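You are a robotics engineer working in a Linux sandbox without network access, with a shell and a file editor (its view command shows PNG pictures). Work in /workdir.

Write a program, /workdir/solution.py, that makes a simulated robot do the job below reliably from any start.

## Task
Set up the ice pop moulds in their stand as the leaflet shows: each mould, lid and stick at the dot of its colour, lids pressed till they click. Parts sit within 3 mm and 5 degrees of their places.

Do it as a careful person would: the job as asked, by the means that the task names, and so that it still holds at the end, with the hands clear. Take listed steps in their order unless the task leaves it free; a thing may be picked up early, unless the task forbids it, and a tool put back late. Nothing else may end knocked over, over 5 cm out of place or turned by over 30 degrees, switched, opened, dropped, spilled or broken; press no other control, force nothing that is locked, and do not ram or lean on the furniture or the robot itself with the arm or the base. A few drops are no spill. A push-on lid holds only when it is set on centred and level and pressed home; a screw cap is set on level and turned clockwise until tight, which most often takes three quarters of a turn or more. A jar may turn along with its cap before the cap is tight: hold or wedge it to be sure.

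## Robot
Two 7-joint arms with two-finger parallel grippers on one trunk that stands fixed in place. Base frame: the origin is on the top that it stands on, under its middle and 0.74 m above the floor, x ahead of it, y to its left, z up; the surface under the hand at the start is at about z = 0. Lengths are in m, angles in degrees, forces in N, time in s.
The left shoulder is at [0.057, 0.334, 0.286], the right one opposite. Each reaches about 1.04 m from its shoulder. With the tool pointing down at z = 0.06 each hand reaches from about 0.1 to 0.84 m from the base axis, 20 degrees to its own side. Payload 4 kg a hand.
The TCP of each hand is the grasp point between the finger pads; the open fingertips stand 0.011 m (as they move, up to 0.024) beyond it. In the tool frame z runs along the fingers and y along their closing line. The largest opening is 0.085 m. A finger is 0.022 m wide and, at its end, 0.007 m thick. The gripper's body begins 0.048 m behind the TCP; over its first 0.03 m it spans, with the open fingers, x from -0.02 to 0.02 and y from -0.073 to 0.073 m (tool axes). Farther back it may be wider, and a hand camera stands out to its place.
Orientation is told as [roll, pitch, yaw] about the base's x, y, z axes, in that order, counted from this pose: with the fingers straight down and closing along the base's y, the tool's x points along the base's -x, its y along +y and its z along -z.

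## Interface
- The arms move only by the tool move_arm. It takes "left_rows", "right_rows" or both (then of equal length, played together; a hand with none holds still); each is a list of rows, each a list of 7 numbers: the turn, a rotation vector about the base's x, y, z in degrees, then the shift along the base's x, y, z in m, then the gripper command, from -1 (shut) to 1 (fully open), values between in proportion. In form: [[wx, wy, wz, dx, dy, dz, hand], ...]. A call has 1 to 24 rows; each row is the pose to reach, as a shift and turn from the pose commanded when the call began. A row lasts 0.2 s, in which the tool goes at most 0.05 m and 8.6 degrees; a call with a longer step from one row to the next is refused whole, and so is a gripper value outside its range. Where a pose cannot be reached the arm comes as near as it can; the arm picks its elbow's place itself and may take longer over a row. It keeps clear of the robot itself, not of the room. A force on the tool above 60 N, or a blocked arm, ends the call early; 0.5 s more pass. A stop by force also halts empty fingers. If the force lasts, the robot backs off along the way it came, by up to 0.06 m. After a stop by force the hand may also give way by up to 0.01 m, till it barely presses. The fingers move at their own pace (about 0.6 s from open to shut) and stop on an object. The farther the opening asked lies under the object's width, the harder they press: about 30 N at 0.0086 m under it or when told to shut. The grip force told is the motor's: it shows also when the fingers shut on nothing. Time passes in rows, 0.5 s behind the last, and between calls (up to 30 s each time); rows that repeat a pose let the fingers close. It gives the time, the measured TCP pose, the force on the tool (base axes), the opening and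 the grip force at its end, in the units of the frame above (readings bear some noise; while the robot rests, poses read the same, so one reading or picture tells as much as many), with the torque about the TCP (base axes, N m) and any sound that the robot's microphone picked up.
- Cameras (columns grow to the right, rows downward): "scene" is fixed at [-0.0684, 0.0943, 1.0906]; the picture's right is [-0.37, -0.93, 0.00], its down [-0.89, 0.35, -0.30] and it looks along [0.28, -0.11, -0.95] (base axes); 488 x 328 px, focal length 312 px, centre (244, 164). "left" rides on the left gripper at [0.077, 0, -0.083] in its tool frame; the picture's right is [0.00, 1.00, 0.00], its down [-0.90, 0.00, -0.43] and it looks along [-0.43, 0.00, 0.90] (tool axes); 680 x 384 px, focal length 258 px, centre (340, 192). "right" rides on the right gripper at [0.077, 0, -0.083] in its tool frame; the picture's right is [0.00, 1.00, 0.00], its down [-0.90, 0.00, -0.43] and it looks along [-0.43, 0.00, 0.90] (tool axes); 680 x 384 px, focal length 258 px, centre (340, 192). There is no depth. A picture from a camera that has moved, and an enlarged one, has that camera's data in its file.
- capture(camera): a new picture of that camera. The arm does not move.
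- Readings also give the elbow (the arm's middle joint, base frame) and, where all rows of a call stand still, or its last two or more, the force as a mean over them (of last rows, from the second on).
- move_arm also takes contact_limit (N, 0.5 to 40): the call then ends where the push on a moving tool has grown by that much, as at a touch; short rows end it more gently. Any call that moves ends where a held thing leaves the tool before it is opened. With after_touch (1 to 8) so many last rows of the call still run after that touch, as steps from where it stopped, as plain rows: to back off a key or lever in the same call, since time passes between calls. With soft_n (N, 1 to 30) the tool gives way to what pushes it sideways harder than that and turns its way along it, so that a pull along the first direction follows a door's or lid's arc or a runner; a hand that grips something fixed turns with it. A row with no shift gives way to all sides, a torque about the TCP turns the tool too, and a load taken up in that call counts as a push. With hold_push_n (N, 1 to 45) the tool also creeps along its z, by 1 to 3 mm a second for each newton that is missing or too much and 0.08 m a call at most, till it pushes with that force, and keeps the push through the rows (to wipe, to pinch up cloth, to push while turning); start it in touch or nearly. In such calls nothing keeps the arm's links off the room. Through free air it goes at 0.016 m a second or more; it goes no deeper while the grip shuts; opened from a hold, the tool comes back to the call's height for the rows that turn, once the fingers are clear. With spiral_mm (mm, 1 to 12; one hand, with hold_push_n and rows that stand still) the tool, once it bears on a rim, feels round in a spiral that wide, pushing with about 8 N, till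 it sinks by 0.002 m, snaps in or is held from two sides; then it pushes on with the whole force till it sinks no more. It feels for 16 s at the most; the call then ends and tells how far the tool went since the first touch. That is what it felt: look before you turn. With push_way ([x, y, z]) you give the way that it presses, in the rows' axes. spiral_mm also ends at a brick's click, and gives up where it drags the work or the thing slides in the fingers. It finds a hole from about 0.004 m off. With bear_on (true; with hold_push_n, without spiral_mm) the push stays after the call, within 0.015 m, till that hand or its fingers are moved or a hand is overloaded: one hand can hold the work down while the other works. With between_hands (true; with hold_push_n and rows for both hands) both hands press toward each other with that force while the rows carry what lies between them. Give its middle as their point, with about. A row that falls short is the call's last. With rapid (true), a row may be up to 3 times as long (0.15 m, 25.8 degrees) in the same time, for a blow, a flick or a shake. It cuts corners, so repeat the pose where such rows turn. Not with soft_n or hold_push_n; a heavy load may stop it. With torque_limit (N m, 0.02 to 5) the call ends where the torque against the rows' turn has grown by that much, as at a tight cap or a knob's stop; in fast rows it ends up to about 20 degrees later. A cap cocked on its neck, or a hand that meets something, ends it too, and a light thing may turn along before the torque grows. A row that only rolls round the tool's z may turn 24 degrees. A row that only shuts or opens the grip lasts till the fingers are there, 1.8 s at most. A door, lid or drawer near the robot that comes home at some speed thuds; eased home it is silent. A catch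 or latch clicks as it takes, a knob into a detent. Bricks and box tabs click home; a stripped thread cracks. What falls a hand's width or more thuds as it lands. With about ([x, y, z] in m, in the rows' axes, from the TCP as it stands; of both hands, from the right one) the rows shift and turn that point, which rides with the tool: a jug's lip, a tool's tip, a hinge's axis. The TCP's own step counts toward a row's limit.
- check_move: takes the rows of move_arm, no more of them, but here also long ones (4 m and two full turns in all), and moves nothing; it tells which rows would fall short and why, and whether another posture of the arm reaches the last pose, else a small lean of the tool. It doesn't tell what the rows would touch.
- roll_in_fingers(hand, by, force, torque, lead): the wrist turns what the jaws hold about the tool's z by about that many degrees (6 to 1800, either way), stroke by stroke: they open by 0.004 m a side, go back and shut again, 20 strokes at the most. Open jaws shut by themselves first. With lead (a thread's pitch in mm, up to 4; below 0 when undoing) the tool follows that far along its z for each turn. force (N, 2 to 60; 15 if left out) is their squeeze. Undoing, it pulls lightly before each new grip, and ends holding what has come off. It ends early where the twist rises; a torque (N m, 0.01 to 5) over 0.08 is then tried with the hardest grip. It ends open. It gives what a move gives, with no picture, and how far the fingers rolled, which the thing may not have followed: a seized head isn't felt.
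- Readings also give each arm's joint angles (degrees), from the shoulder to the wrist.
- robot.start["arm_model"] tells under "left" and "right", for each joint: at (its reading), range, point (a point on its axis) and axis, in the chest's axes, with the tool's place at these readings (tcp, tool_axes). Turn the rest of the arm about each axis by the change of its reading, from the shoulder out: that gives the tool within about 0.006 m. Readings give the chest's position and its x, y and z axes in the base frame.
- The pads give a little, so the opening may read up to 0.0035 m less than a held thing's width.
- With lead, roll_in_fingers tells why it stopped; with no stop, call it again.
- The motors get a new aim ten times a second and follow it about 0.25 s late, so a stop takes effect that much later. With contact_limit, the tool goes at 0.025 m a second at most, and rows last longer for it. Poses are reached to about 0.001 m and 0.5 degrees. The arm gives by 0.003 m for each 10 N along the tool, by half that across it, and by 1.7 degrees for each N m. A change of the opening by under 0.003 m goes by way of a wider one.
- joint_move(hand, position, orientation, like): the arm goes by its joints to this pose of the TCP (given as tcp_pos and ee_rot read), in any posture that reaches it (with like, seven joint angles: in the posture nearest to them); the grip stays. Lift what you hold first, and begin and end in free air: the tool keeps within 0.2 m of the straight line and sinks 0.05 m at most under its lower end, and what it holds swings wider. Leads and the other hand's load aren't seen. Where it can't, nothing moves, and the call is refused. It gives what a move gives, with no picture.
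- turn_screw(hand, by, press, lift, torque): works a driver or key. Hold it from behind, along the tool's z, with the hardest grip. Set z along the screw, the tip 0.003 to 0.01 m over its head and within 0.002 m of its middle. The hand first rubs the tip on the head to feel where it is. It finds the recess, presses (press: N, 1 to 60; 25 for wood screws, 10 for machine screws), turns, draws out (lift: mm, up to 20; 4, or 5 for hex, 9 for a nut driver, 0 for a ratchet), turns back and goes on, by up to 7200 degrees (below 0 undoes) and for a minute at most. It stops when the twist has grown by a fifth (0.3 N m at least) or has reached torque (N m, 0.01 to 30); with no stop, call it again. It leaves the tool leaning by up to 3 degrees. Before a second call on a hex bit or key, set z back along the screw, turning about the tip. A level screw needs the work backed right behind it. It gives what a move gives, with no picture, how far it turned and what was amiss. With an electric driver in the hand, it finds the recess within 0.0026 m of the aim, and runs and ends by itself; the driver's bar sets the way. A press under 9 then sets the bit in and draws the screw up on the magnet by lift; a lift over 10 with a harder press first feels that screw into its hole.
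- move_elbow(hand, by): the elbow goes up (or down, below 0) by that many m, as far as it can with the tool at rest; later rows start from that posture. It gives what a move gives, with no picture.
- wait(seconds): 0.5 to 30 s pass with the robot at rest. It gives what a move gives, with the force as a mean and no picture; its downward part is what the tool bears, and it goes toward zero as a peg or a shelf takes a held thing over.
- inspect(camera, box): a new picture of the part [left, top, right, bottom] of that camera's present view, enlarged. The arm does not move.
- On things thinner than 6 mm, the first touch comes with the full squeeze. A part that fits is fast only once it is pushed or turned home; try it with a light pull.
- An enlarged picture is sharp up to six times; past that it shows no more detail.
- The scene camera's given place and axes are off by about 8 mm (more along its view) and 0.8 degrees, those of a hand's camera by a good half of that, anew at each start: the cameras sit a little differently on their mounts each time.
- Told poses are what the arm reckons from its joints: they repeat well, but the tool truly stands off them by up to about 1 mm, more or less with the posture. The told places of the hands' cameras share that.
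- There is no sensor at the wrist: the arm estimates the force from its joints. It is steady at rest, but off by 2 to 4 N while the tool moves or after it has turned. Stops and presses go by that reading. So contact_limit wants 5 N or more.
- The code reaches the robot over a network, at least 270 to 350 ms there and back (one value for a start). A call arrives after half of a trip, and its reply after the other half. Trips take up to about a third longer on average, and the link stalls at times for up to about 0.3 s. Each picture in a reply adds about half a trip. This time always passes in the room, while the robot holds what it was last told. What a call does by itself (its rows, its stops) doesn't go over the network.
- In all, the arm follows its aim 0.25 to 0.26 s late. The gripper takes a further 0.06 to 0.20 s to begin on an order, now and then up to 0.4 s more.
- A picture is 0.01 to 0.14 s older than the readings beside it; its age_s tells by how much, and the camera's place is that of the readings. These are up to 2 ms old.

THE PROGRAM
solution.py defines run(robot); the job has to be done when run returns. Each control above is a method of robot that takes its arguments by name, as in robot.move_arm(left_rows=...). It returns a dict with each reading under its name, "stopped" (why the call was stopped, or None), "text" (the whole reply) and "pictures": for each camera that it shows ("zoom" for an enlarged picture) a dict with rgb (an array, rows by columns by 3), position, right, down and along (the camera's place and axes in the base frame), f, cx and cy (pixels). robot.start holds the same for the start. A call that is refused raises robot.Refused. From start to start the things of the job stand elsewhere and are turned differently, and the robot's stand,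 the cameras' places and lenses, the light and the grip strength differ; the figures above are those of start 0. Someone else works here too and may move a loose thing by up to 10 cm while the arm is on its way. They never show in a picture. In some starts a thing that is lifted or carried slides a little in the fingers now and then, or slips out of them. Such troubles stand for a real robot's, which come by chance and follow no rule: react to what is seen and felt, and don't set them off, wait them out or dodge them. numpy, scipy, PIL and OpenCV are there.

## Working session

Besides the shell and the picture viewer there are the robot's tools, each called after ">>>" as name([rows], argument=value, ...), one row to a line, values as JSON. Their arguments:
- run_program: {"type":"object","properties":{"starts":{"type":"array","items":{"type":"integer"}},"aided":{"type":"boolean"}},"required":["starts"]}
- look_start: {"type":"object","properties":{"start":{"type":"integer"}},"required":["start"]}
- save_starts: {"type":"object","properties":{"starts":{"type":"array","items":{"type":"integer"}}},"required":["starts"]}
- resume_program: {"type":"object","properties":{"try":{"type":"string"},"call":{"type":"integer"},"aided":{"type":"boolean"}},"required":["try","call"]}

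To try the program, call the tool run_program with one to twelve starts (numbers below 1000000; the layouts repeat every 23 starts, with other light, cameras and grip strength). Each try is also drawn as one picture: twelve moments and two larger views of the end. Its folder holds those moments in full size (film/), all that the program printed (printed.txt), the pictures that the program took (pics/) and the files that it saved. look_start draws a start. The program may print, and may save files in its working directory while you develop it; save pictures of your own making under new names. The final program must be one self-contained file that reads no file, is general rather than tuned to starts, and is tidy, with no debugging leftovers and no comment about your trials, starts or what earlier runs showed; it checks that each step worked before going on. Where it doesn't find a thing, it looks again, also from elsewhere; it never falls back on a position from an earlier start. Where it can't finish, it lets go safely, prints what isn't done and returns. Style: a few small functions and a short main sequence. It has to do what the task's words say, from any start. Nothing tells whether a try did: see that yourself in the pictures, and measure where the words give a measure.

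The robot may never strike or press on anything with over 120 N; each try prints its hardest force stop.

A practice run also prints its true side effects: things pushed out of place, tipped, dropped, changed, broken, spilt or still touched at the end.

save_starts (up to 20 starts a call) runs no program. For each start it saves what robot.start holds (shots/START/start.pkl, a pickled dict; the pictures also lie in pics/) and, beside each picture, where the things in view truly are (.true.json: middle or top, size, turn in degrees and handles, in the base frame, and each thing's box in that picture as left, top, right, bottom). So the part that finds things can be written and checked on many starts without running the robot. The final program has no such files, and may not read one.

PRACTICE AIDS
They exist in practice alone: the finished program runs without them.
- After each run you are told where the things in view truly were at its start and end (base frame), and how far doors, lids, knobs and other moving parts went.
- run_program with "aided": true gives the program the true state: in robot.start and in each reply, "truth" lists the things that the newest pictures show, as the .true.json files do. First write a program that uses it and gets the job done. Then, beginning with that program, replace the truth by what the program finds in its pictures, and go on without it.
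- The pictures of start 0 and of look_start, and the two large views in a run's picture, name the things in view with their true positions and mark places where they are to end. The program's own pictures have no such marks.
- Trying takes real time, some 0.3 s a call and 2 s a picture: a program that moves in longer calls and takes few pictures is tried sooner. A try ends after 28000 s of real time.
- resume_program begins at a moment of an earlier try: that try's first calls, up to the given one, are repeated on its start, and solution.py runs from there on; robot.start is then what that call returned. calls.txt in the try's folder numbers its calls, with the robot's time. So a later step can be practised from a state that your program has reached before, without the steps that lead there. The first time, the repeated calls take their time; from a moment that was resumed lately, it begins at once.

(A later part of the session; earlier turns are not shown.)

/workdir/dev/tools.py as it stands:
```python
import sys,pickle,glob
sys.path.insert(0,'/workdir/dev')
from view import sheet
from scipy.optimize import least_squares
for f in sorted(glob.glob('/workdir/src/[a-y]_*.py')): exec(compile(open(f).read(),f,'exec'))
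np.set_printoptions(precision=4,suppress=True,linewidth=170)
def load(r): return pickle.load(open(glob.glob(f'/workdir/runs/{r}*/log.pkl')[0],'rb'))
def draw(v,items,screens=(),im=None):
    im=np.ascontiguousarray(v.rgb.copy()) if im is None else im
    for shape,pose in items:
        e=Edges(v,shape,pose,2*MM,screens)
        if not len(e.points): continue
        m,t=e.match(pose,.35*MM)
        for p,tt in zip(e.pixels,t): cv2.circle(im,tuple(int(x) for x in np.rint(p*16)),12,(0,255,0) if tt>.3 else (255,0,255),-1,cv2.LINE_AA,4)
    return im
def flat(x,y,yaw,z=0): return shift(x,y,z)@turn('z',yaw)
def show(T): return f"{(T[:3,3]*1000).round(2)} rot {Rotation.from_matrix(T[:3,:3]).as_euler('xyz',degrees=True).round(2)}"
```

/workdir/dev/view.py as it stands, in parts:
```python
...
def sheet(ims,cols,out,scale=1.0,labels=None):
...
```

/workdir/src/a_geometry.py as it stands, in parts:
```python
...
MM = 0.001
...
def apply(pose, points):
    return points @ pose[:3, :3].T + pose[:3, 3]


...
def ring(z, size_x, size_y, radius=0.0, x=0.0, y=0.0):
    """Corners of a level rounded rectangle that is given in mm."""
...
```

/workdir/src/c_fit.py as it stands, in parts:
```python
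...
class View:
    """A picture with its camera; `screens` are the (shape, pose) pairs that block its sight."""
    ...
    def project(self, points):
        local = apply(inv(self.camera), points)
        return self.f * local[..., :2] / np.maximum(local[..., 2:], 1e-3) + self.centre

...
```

View /workdir/dev/b.png

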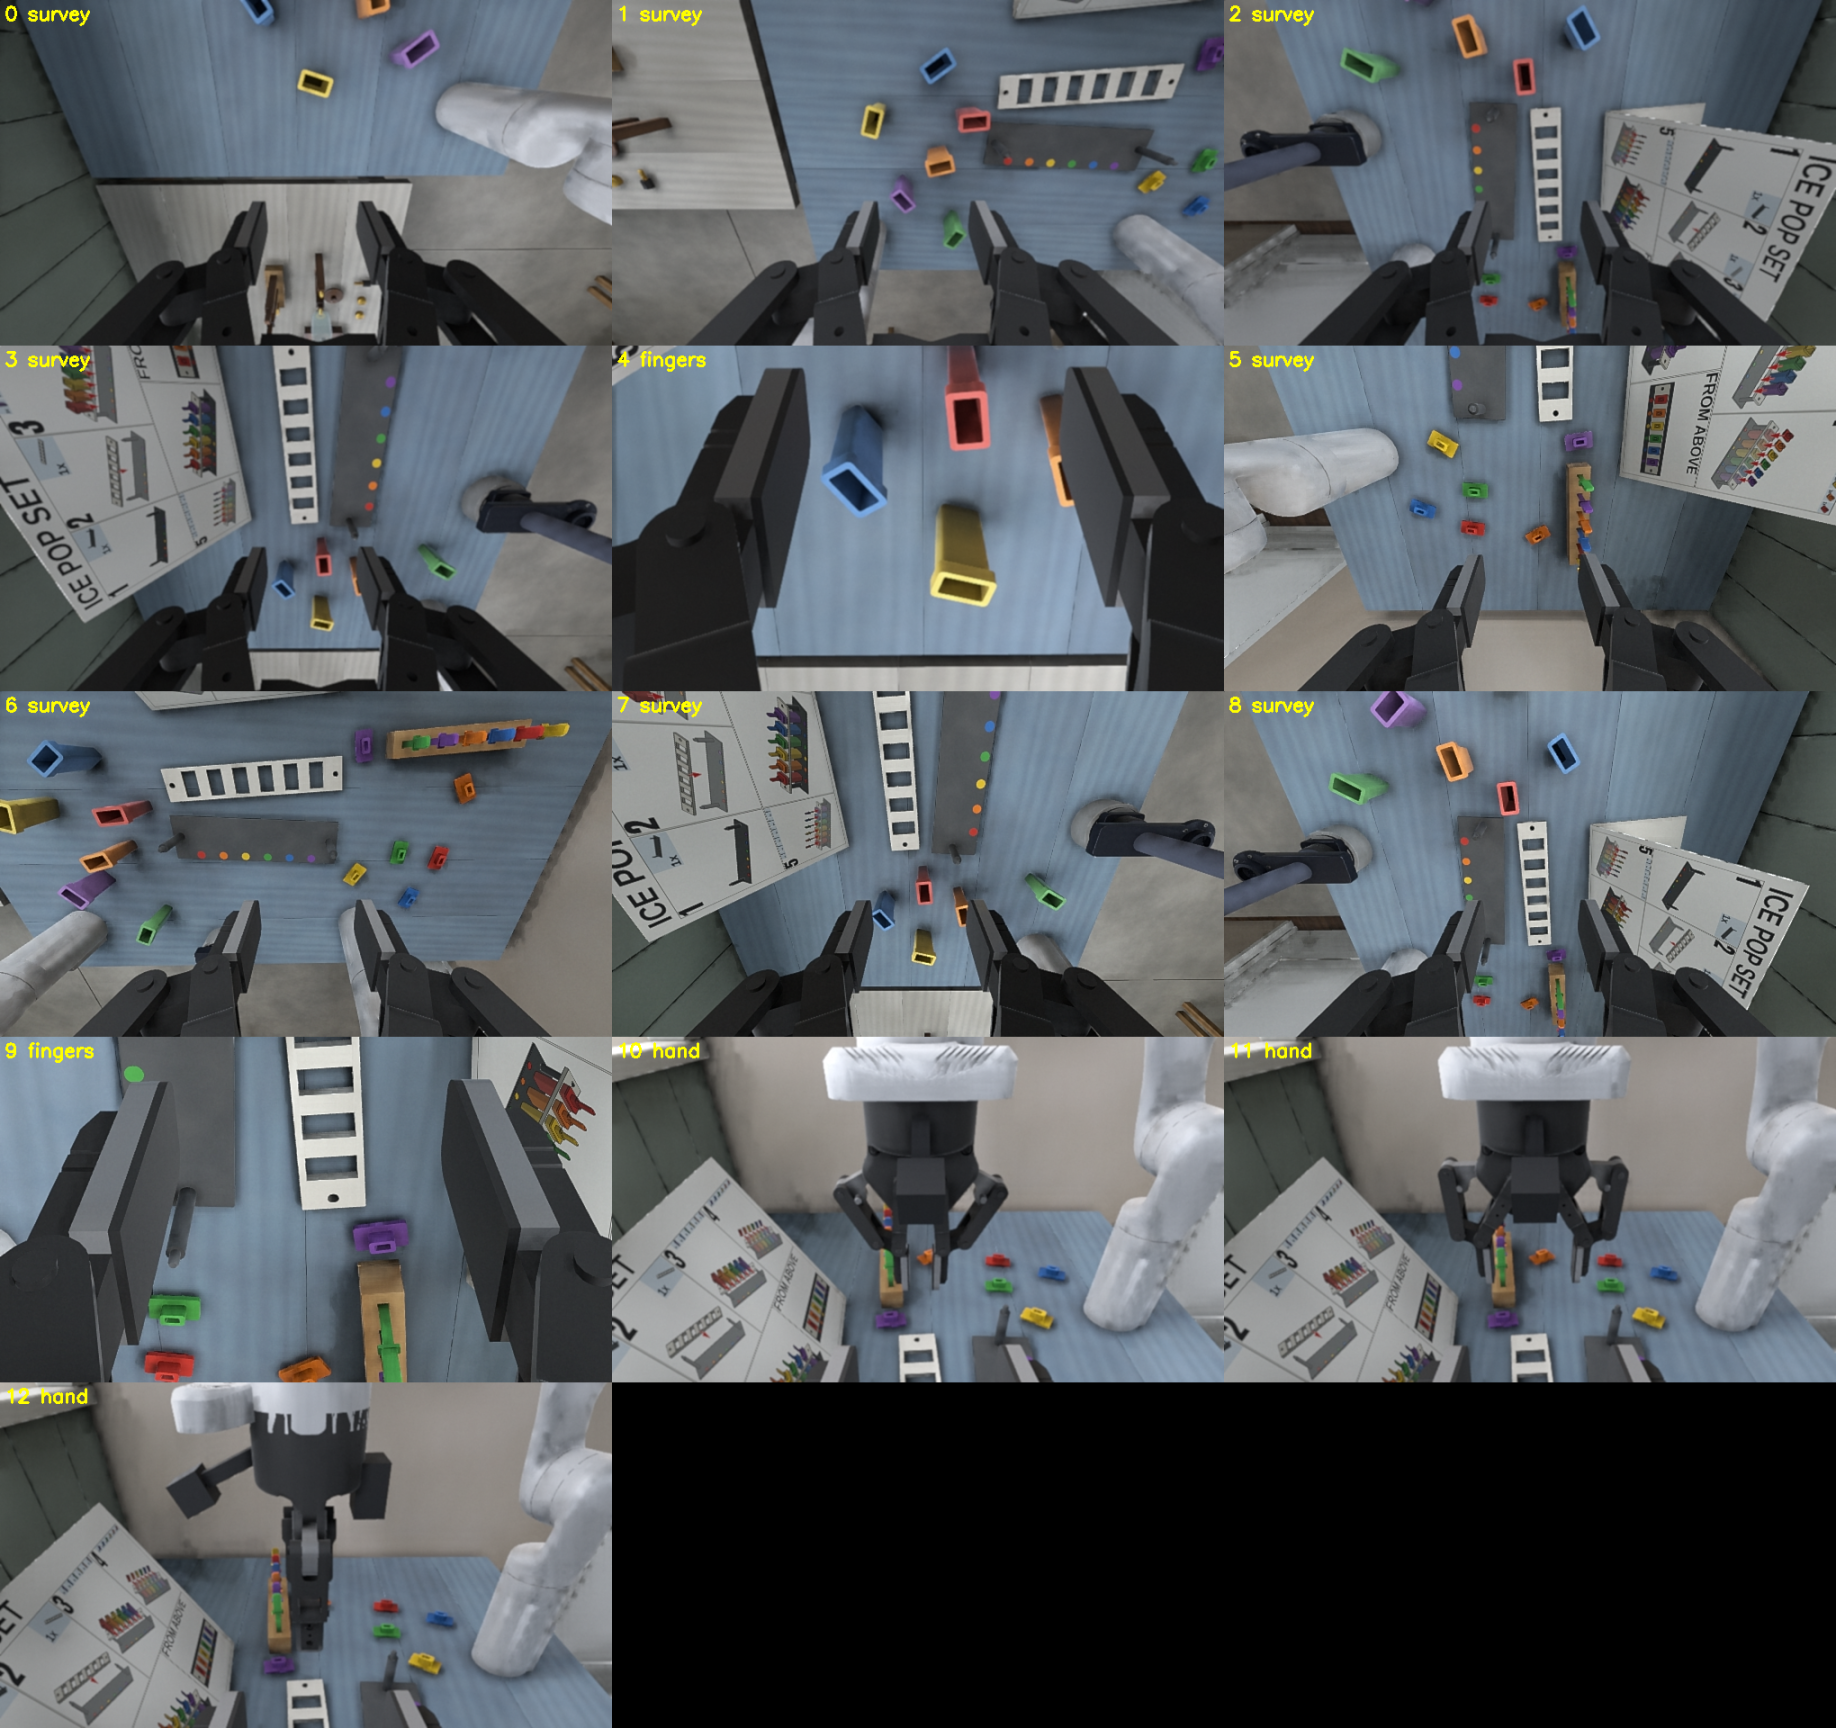

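View /workdir/dev/layouts.png

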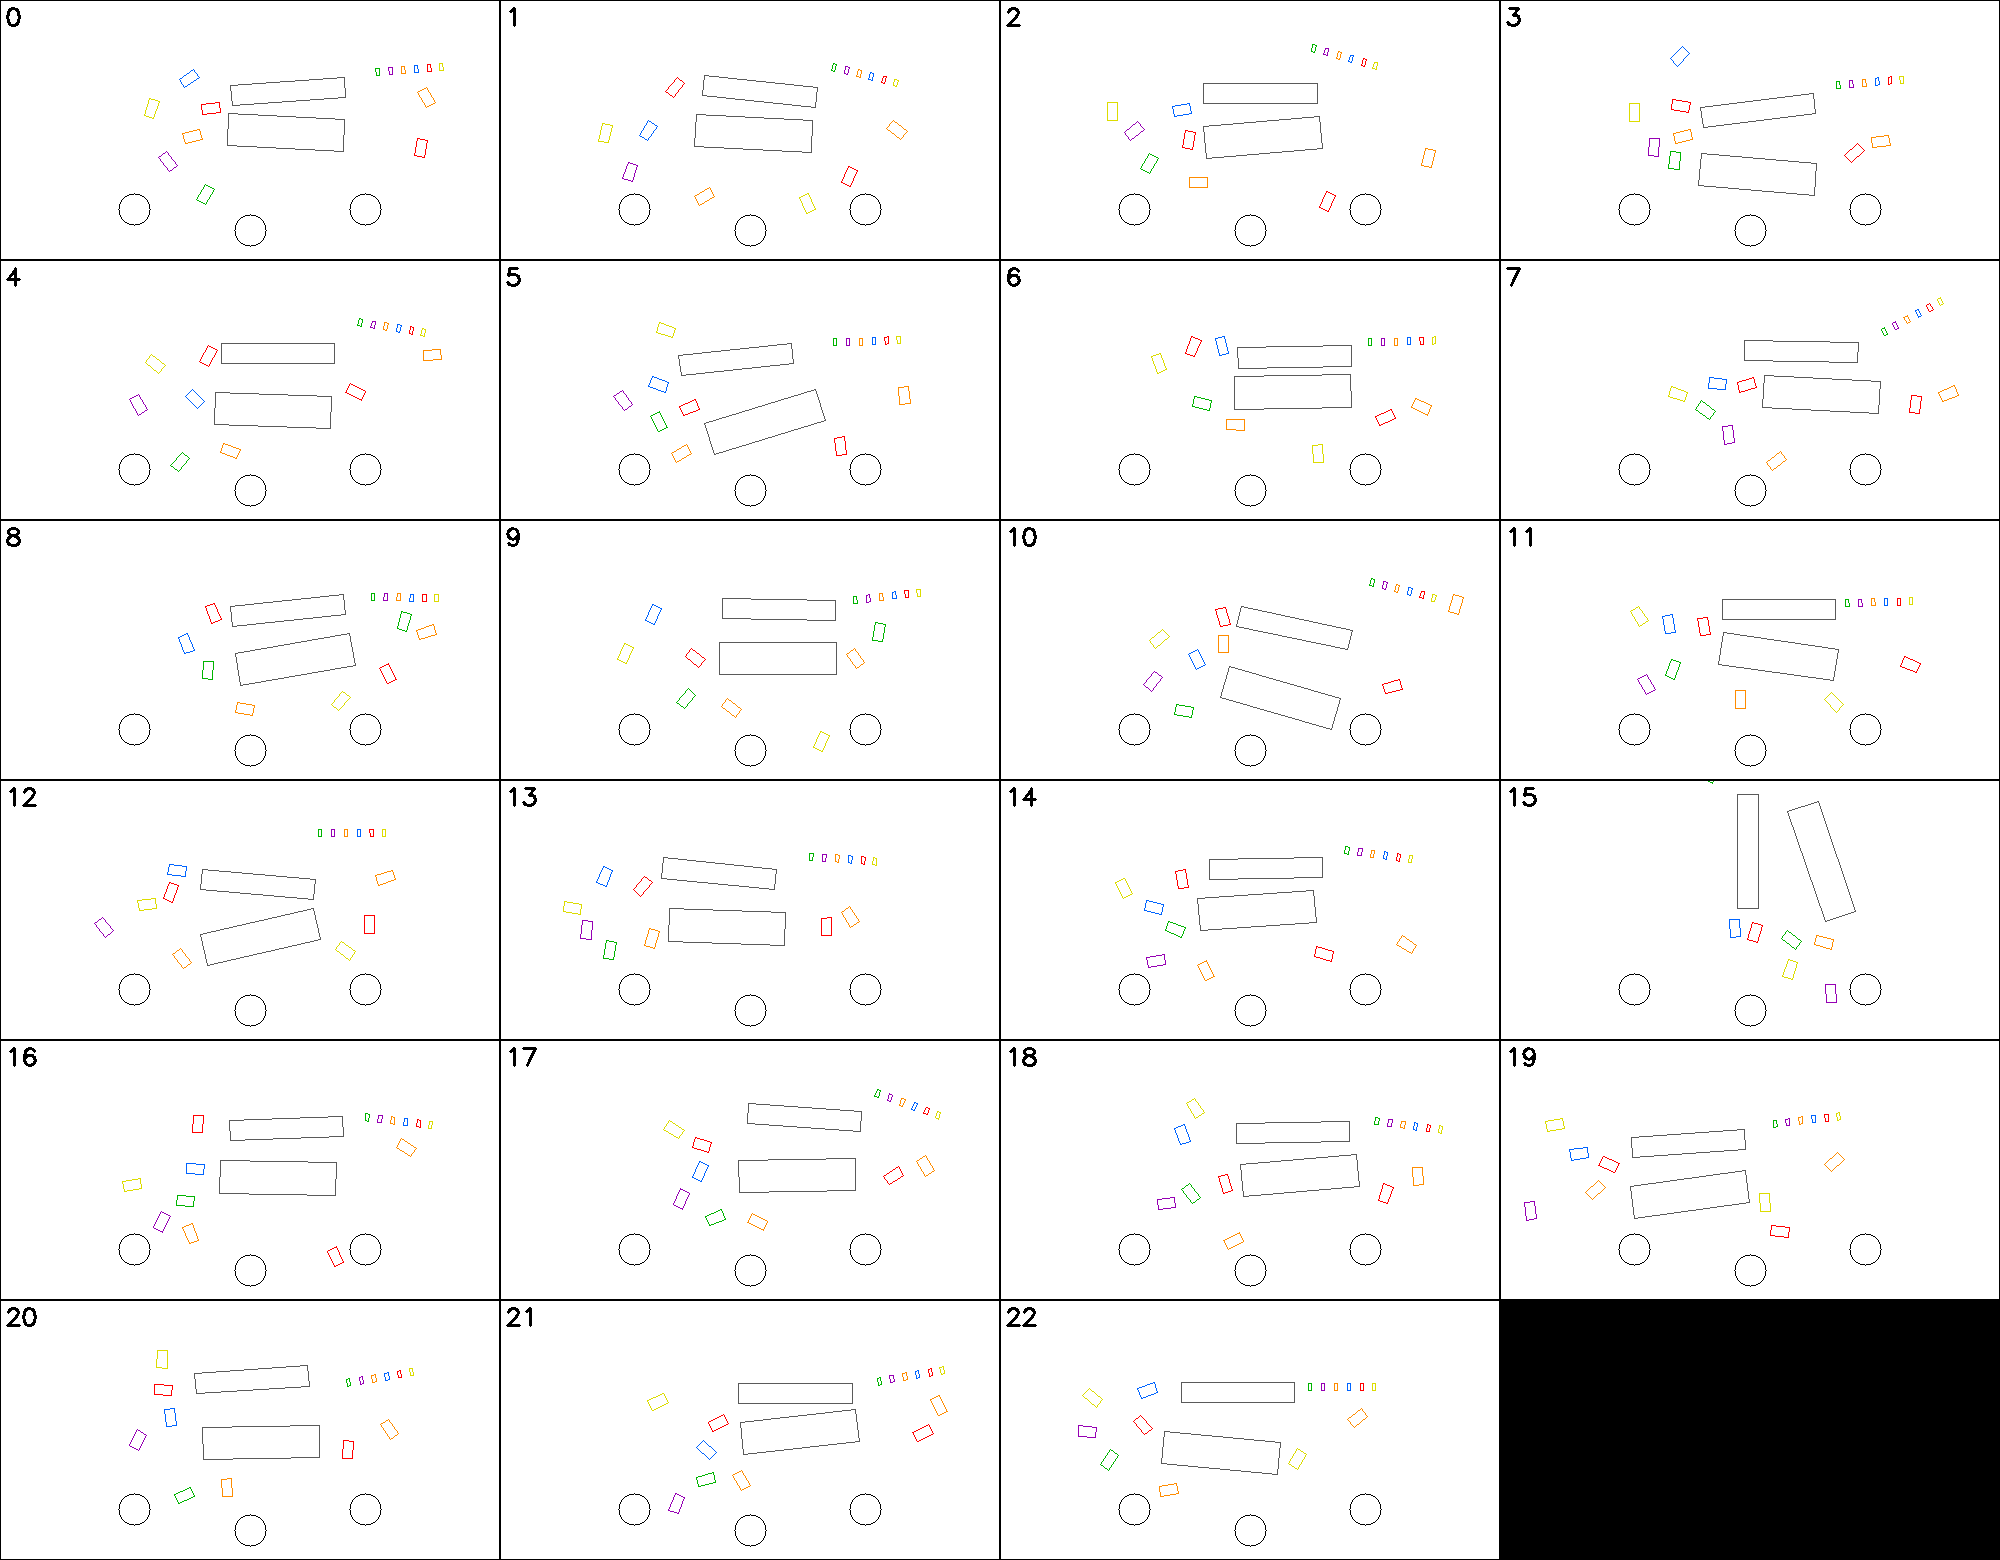

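```bash
cd /workdir && python3 - <<'E'
from dev.tools import *
ims=[];lab=[]
for s in (7,13,15):
    L=pickle.load(open(f'runs/009_start{s}/log.pkl','rb'))
    for i,e in enumerate(L):
        if e['tag']=='survey': ims.append(e['pic']['rgb']); lab.append(f'{s}:{i}')
sheet(ims,4,'dev/a.png',0.73,lab)
L=pickle.load(open(f'runs/009_start0/log.pkl','rb'))
sheet([L[i]['pic']['rgb'] for i in (10,11,12)],2,'dev/b.png',1.4)
for i in (10,11,12): print(show(L[i]['other']),L[i]['ow'], L[i]['pic']['f'], L[i]['pic']['position'])
E
```

```text
[ 400.5 -119.4  250.1] rot [-179.9    0.2   89.8] 0.0204 396.2 [0.3997 0.1416 0.4255]
[ 399.9 -120.3  249.5] rot [180.   -0.1  90.2] 0.0696 396.2 [0.3997 0.1416 0.4254]
[ 400.1 -120.4  250.7] rot [180.    0.2   0.2] 0.0699 396.2 [0.3997 0.1417 0.4254]
```

View /workdir/dev/a.png

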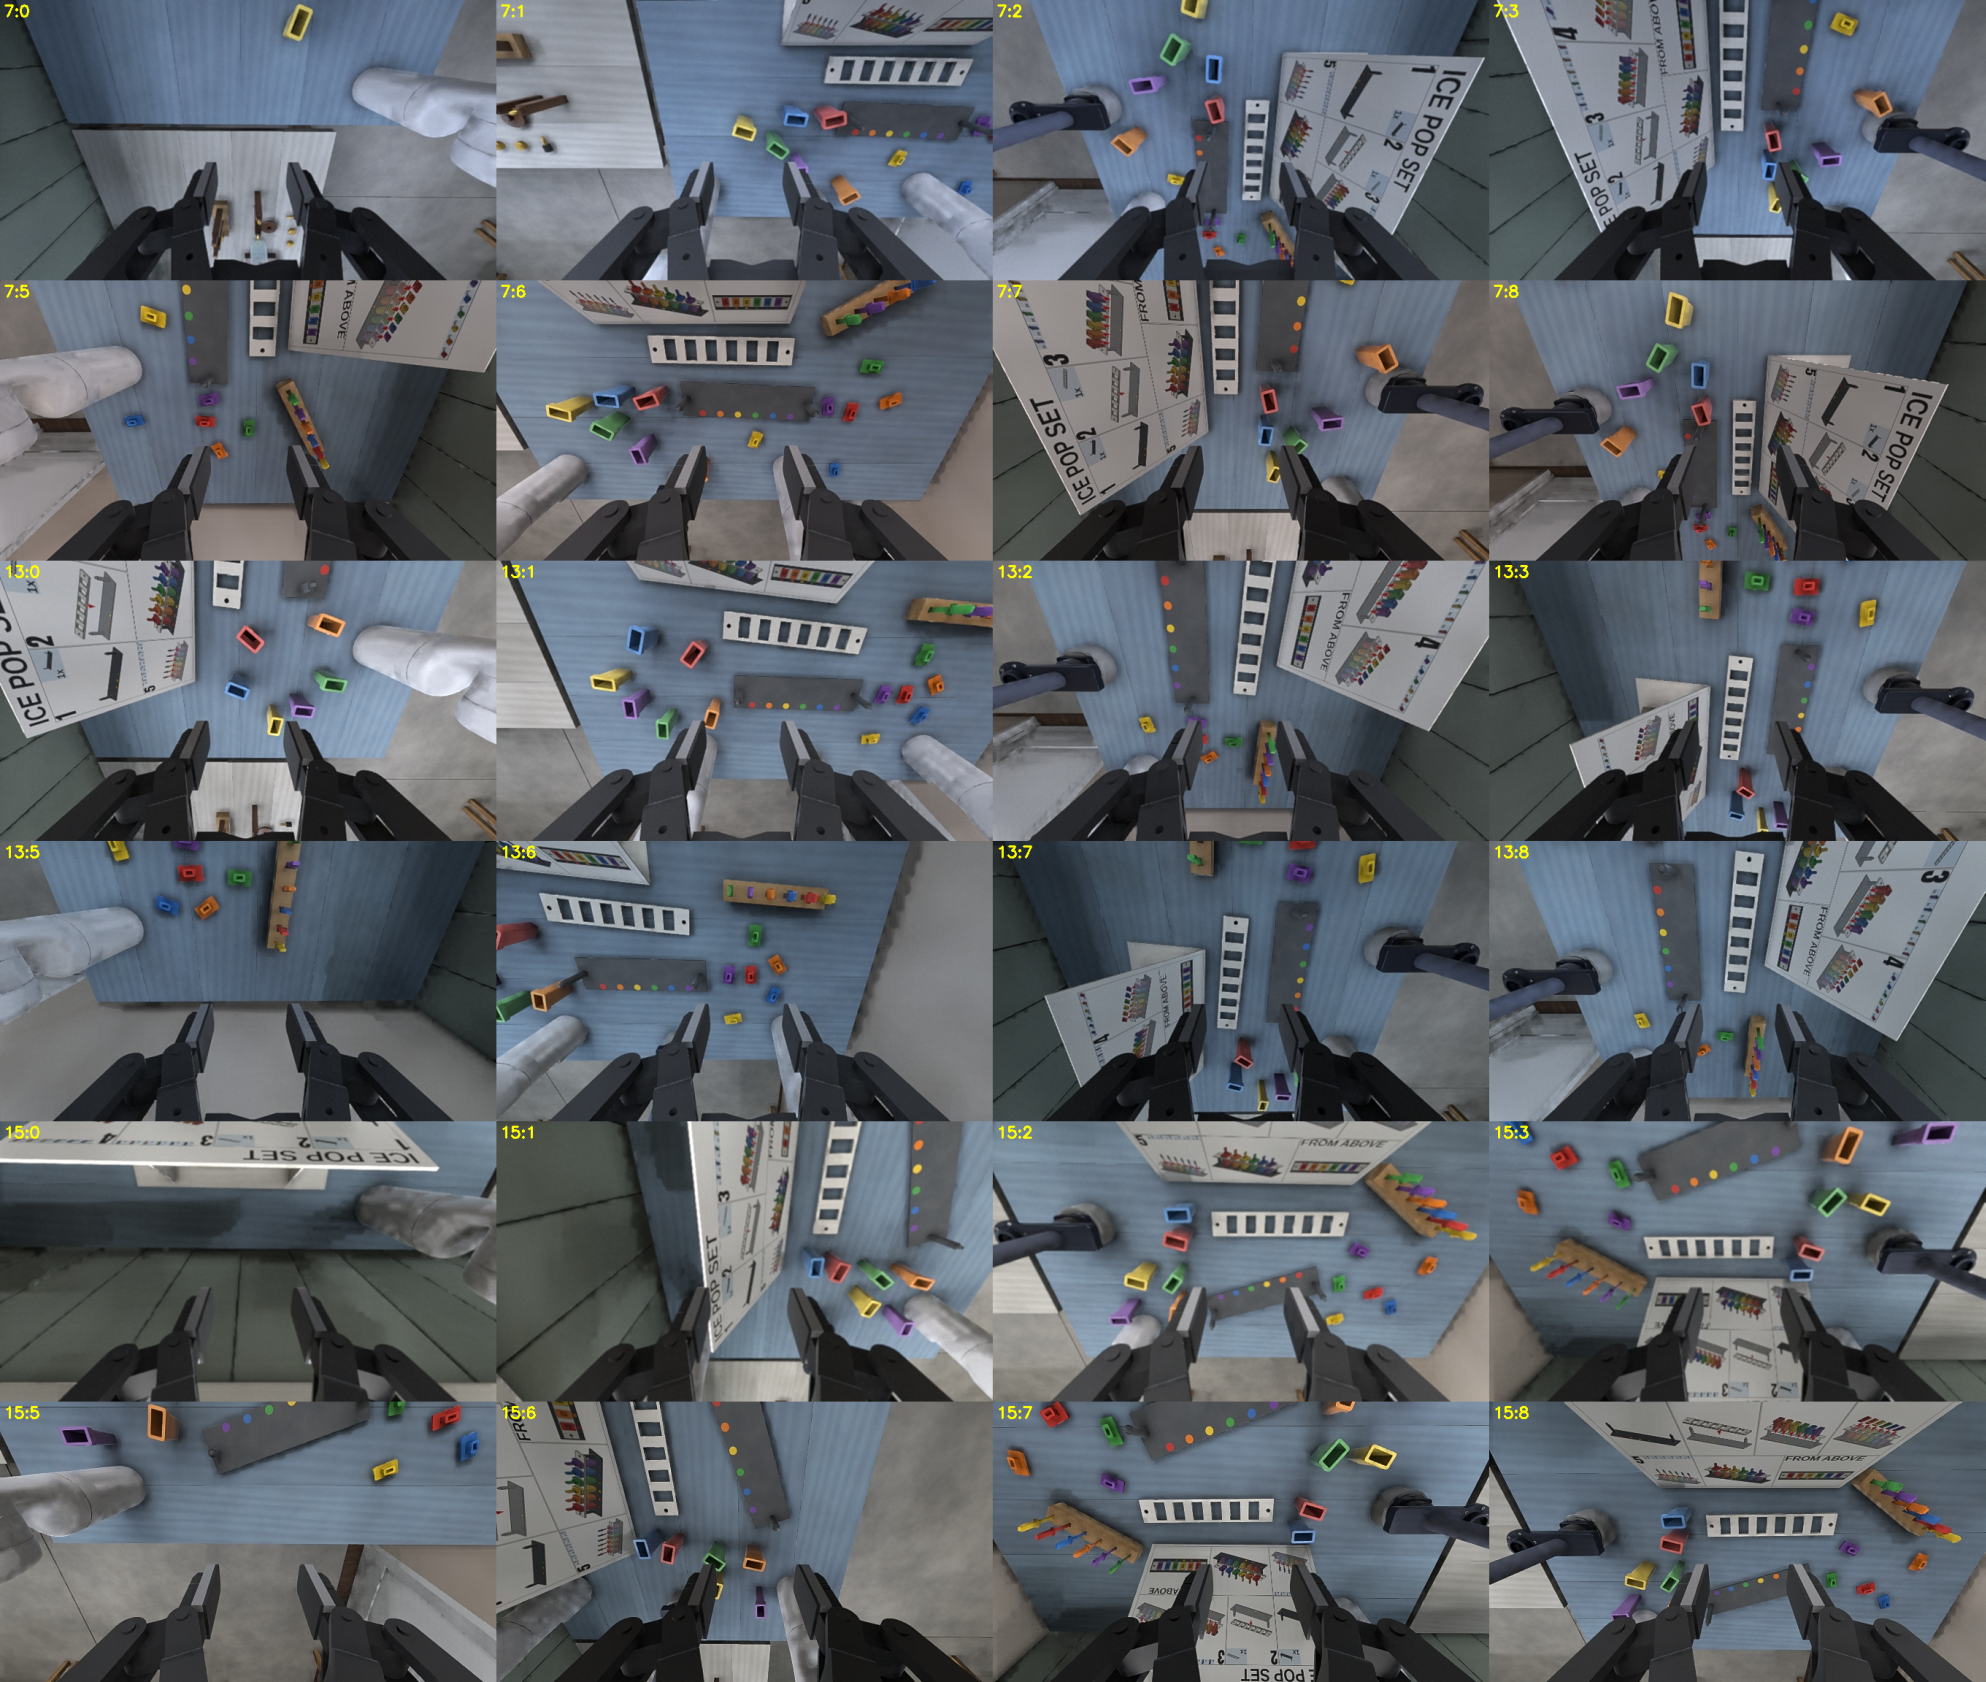

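```bash
cd /workdir && python3 - <<'E'
from dev.tools import *
L=pickle.load(open(f'runs/009_start0/log.pkl','rb'))
ims=[]
for i in (10,11,12):
    v=View(L[i]['pic']); T=L[i]['other']
    # rectify onto the tool plane
    u=np.arange(-120,120.1,0.4); z=np.arange(-220,40.1,0.4)
    U,Z=np.meshgrid(u,z)
    P=np.stack([0*U,U,Z],-1)*MM if i<12 else np.stack([U,0*U,Z],-1)*MM
    px=v.project(apply(T,P))
    im=np.ascontiguousarray(cv2.remap(v.rgb,px[...,0].astype('f'),px[...,1].astype('f'),cv2.INTER_CUBIC))
    im=(255*(im/255.)**0.6).astype(np.uint8)
    for a in range(-120,121,20):
        c=int((a+120)/0.4); cv2.line(im,(c,0),(c,im.shape[0]),(255,255,0),1) if a==0 else [cv2.circle(im,(c,int((b+220)/.4)),1,(255,0,0),-1) for b in range(-220,41,20)]
        cv2.putText(im,str(a),(c-10,12),0,.35,(0,0,255),1)
    for b in range(-200,41,20): cv2.putText(im,str(b),(0,int((b+220)/.4)),0,.4,(0,0,255),1)
    ims.append(im)
sheet(ims,3,'dev/b.png',1.0)
E
```

```text
(no output)
```

View /workdir/dev/b.png

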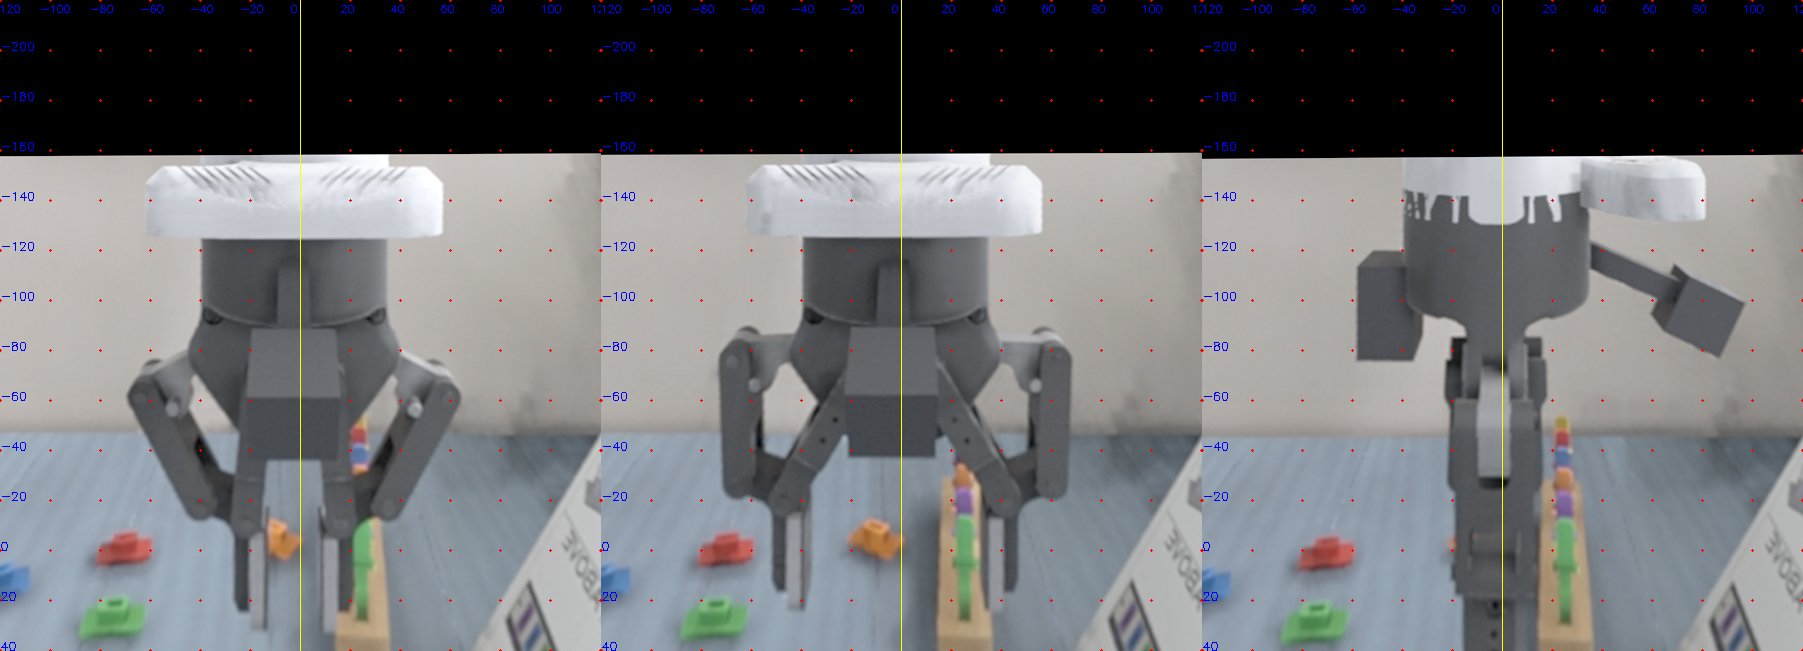

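```bash
cd /workdir && cat dev/ba.py dev/c1.py; python3 - <<'E'
import json,glob
for f in glob.glob('shots/0/pics/*scene*.true.json'):
    d=json.load(open(f)); print(d.keys())
    for t in d['things'][:3]+d['things'][-3:]: print(t)
E
cat runs/009_start0/calls.txt | head -20; ls runs/009_start0
```

```text
from tools import *
def ba(makers,dims,free,obs,poses,spreads,blurs=(2,1.5,1,.6,.4,.3,.3),verbose=True):
    """obs: list of (view, name, key); pose of name in view = poses[key[0]] @ ... product; returns dims, poses"""
    keys=list(poses); 
    def shapes(d): return {n:m(**{k[1]:v for k,v in d.items() if k[0]==n}) for n,m in makers.items()}
    def P(ks,ps):
        T=np.eye(4)
        for k in ks: T=T@(ps[k] if isinstance(k,(str,tuple)) else k)
        return T
    start={k:v.copy() for k,v in poses.items()}
    U=np.array([MM]*3+[DEG]*3)
    for blur in blurs:
        S=shapes(dims); Sp=[]
        for k in free:
            d=dict(dims); d[k]+=1e-3; Sp.append(shapes(d)[k[0]])
        n=len(free)+6*len(keys); H=np.eye(n)*1e-3; g=np.zeros(n); tot=[]
        for j,k in enumerate(keys):
            w=1/np.maximum(np.array(spreads[k])*U,1e-8)**2; sl=slice(len(free)+6*j,len(free)+6*j+6)
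            H[sl,sl]+=np.diag(w); g[sl]-=w*step_of(inv(start[k])@poses[k])
        for v,name,ks,*scr in obs:
            T=P(ks,poses); e=Edges(v,S[name],T,(2+2*blur)*MM,scr[0] if scr else ())
            if len(e.points)<5: continue
            m,t=e.match(T,blur*MM); J=np.zeros((len(m),n)); eye=apply(inv(T),v.camera[:3,3])
            for j,k in enumerate(free):
                if k[0]!=name: continue
                q,_=Sp[j].edges(eye)
                from scipy.spatial import cKDTree
                dd,ii=cKDTree(q).query(e.points)
                J[:,j]=np.where(dd<1e-5,((v.project(apply(T,q[ii]))-e.pixels)*e.normals).sum(1)/1e-3,0)
            for k in ks:
                if not isinstance(k,(str,tuple)): continue
                j=keys.index(k)
                for a in range(6):
                    ps=dict(poses); ps[k]=poses[k]@nudge(1e-5*np.eye(6)[a]); J[:,len(free)+6*j+a]=e.offsets(P(ks,ps))/1e-5
            w=t/(1+(.5*MM*e.scale)**2); H+=(J.T*w)@J; g+=(J.T*w)@m; tot.append(((t>.3).mean(),np.sqrt((t*m*m).sum()/t.sum())))
        x=np.linalg.solve(H,g)
        for j,k in enumerate(free): dims[k]+=x[j]
        for j,k in enumerate(keys): poses[k]=poses[k]@nudge(x[len(free)+6*j:][:6])
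        if verbose: print(blur,np.mean(tot,0))
    sd=np.sqrt(np.diag(np.linalg.inv(H)))
    print({k[1]+'_'+k[0][:2]:(round(float(dims[k]),2),round(float(sd[j]),2)) for j,k in enumerate(free)})
    return shapes(dims),P
def defaults(makers):
    import inspect
    return {(n,k):float(p.default) for n,m in makers.items() for k,p in inspect.signature(m).parameters.items()}
from tools import *
from truth import truth
SH=dict(mould=MOULD,lid=LID,stick=STICK,plate=PLATE,stand=STAND)
rows=[]; tabs=[]
for s in list(range(23))+list(range(100,120)):
    d=pickle.load(open(f'../shots/{s}/start.pkl','rb')); T=truth(s)
    for h in ('left','right'):
        v=View(d['pictures'][h]); im=v.smooth
        g=np.stack(np.meshgrid(np.arange(.05,.5,.01),np.arange(-.5,.45,.01),[0]),-1).reshape(-1,3); px=v.project(g); px=px[v.holds(px)&(px[:,1]<240)]
        c=v.sample(im,px[:,None])[:,0]; blue=c[:,2]>c[:,0]*1.15; tab=np.median(c[blue],0); tabs.append(tab)
        for n,t in T.items():
            k=n.split()[-1]; z=t['foot_top_z'][0]
            P=flat(*t['centre'][:2],t['yaw'],z); px=v.project(apply(P,SH[k].points))
            if not v.holds(px,4).all() or px[:,1].max()>245: continue
            P,q=fit(SH[k],P,[v],[3,3,0,0,0,2],[9,9,0,0,0,0])
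            if q<.5: continue
            m=np.zeros(im.shape[:2],np.uint8)
            for so in SH[k].solids[(2 if k=='stick' else 0):]: cv2.fillConvexPoly(m,cv2.convexHull(np.rint(v.project(apply(P,so.points))).astype(np.int32)),1)
            if k in('plate','stand'):
                for r in SH[k].marks: cv2.fillConvexPoly(m,np.rint(v.project(apply(P,r))).astype(np.int32),0)
            m=cv2.erode(m,np.ones((3,3) if k=='stick' else (5,5),np.uint8))>0
            if m.sum()>5: rows.append((s,h,n,tab,im[m]))
pickle.dump(rows,open('cols.pkl','wb'))
tabs=np.array(tabs); print(np.percentile(tabs,[0,10,50,90,100],axis=0)); print(np.percentile(np.log(tabs/tabs[:,1:2]),[0,10,50,90,100],axis=0))
ref=np.median(tabs,0)
for n in sorted({r[2] for r in rows}):
  for wb in (0,1):
    c=np.vstack([r[4]*((ref/r[3]) if wb else 1) for r in rows if r[2]==n]).astype(np.float32)
    hsv=cv2.cvtColor(c[None]/255,cv2.COLOR_RGB2HSV)[0]; H=(hsv[:,0]+30)%360-30
    print(f'{n:14s}',wb,sum(r[2]==n for r in rows),'H',np.percentile(H,[3,15,50,85,97]).round(),'S',np.percentile(hsv[:,1],[3,15,50,85,97]).round(2),'V',np.percentile(hsv[:,2],[3,15,50,85,97]).round(2))
print(cv2.cvtColor(ref[None,None].astype(np.float32)/255,cv2.COLOR_RGB2HSV))
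dict_keys(['time_s', 'things'])
{'name': 'mould stand', 'centre': [0.278, -0.103, 0.043], 'size': [0.332, 0.092, 0.086], 'yaw': -93.0, 'tilt': 0, 'foot_top_z': [0.0, 0.086], 'box': [218, 123, 310, 171]}
{'name': 'slotted plate', 'centre': [0.396, -0.109, 0.005], 'size': [0.324, 0.058, 0.009], 'yaw': -86.0, 'tilt': 0, 'foot_top_z': [0.0, 0.009], 'box': [212, 96, 295, 142]}
{'name': 'red mould', 'centre': [0.348, 0.111, 0.042], 'size': [0.029, 0.05, 0.084], 'yaw': -174.0, 'tilt': 0, 'foot_top_z': [0.0, 0.084], 'box': [192, 135, 209, 153]}
{'name': 'purple stick', 'centre': [0.455, -0.402, 0.06], 'size': [0.01, 0.02, 0.11], 'yaw': -86.0, 'tilt': 1, 'foot_top_z': [0.005, 0.115], 'box': [318, 64, 326, 79]}
{'name': 'red lid', 'centre': [0.235, -0.488, 0.011], 'size': [0.029, 0.05, 0.022], 'yaw': 80.0, 'tilt': 0, 'foot_top_z': [0.0, 0.022], 'box': [357, 115, 368, 129]}
{'name': 'orange lid', 'centre': [0.378, -0.505, 0.011], 'size': [0.029, 0.05, 0.022], 'yaw': -59.0, 'tilt': 0, 'foot_top_z': [0.0, 0.022], 'box': [343, 83, 357, 95]}
1 1.3 s move_arm
2 2.5 s move_arm
3 10.4 s joint_move
4 11.8 s wait
5 19.4 s joint_move
6 20.7 s wait
7 22.1 s move_arm
8 26.1 s move_arm
9 26.5 s capture
10 30.1 s move_arm
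11 30.5 s capture
12 34.1 s move_arm
13 34.5 s capture
14 40.3 s move_arm
15 40.6 s capture
16 41.2 s inspect
17 45.4 s move_arm
18 46.8 s move_arm
19 50.6 s move_arm
20 51.0 s capture
calls.txt
film
film.png
log.pkl
pics
printed.txt
solution.py
```

```bash
cd /workdir && python3 - <<'E'
from dev.tools import *
L=pickle.load(open(f'runs/009_start0/log.pkl','rb'))
ims=[]
for i in (2,3,7,8):
    v=View(L[i]['pic']); im=(255*(v.rgb/255.)**.6).astype(np.uint8); im=cv2.resize(im,None,fx=3,fy=3,interpolation=cv2.INTER_CUBIC)
    for z in (0,50,100,150,200,250,300,350):
        p=(v.project(apply(np.eye(4),ring(z,80,80,40)))+.5)*3
        cv2.polylines(im,[p.astype(np.int32)],True,(255,255,0),1)
        cv2.putText(im,str(z),tuple(int(a) for a in p[0]),0,.45,(255,0,0),1)
    c=(v.project(np.array([0,0,0.12]))*3).astype(int); x0=int(np.clip(c[0]-450,0,2040-800)); y0=max(c[1]-220,0)
    ims.append(im[y0:y0+440,x0:x0+800])
sheet(ims,2,'dev/b.png',1.0)
E
```

```text
(no output)
```

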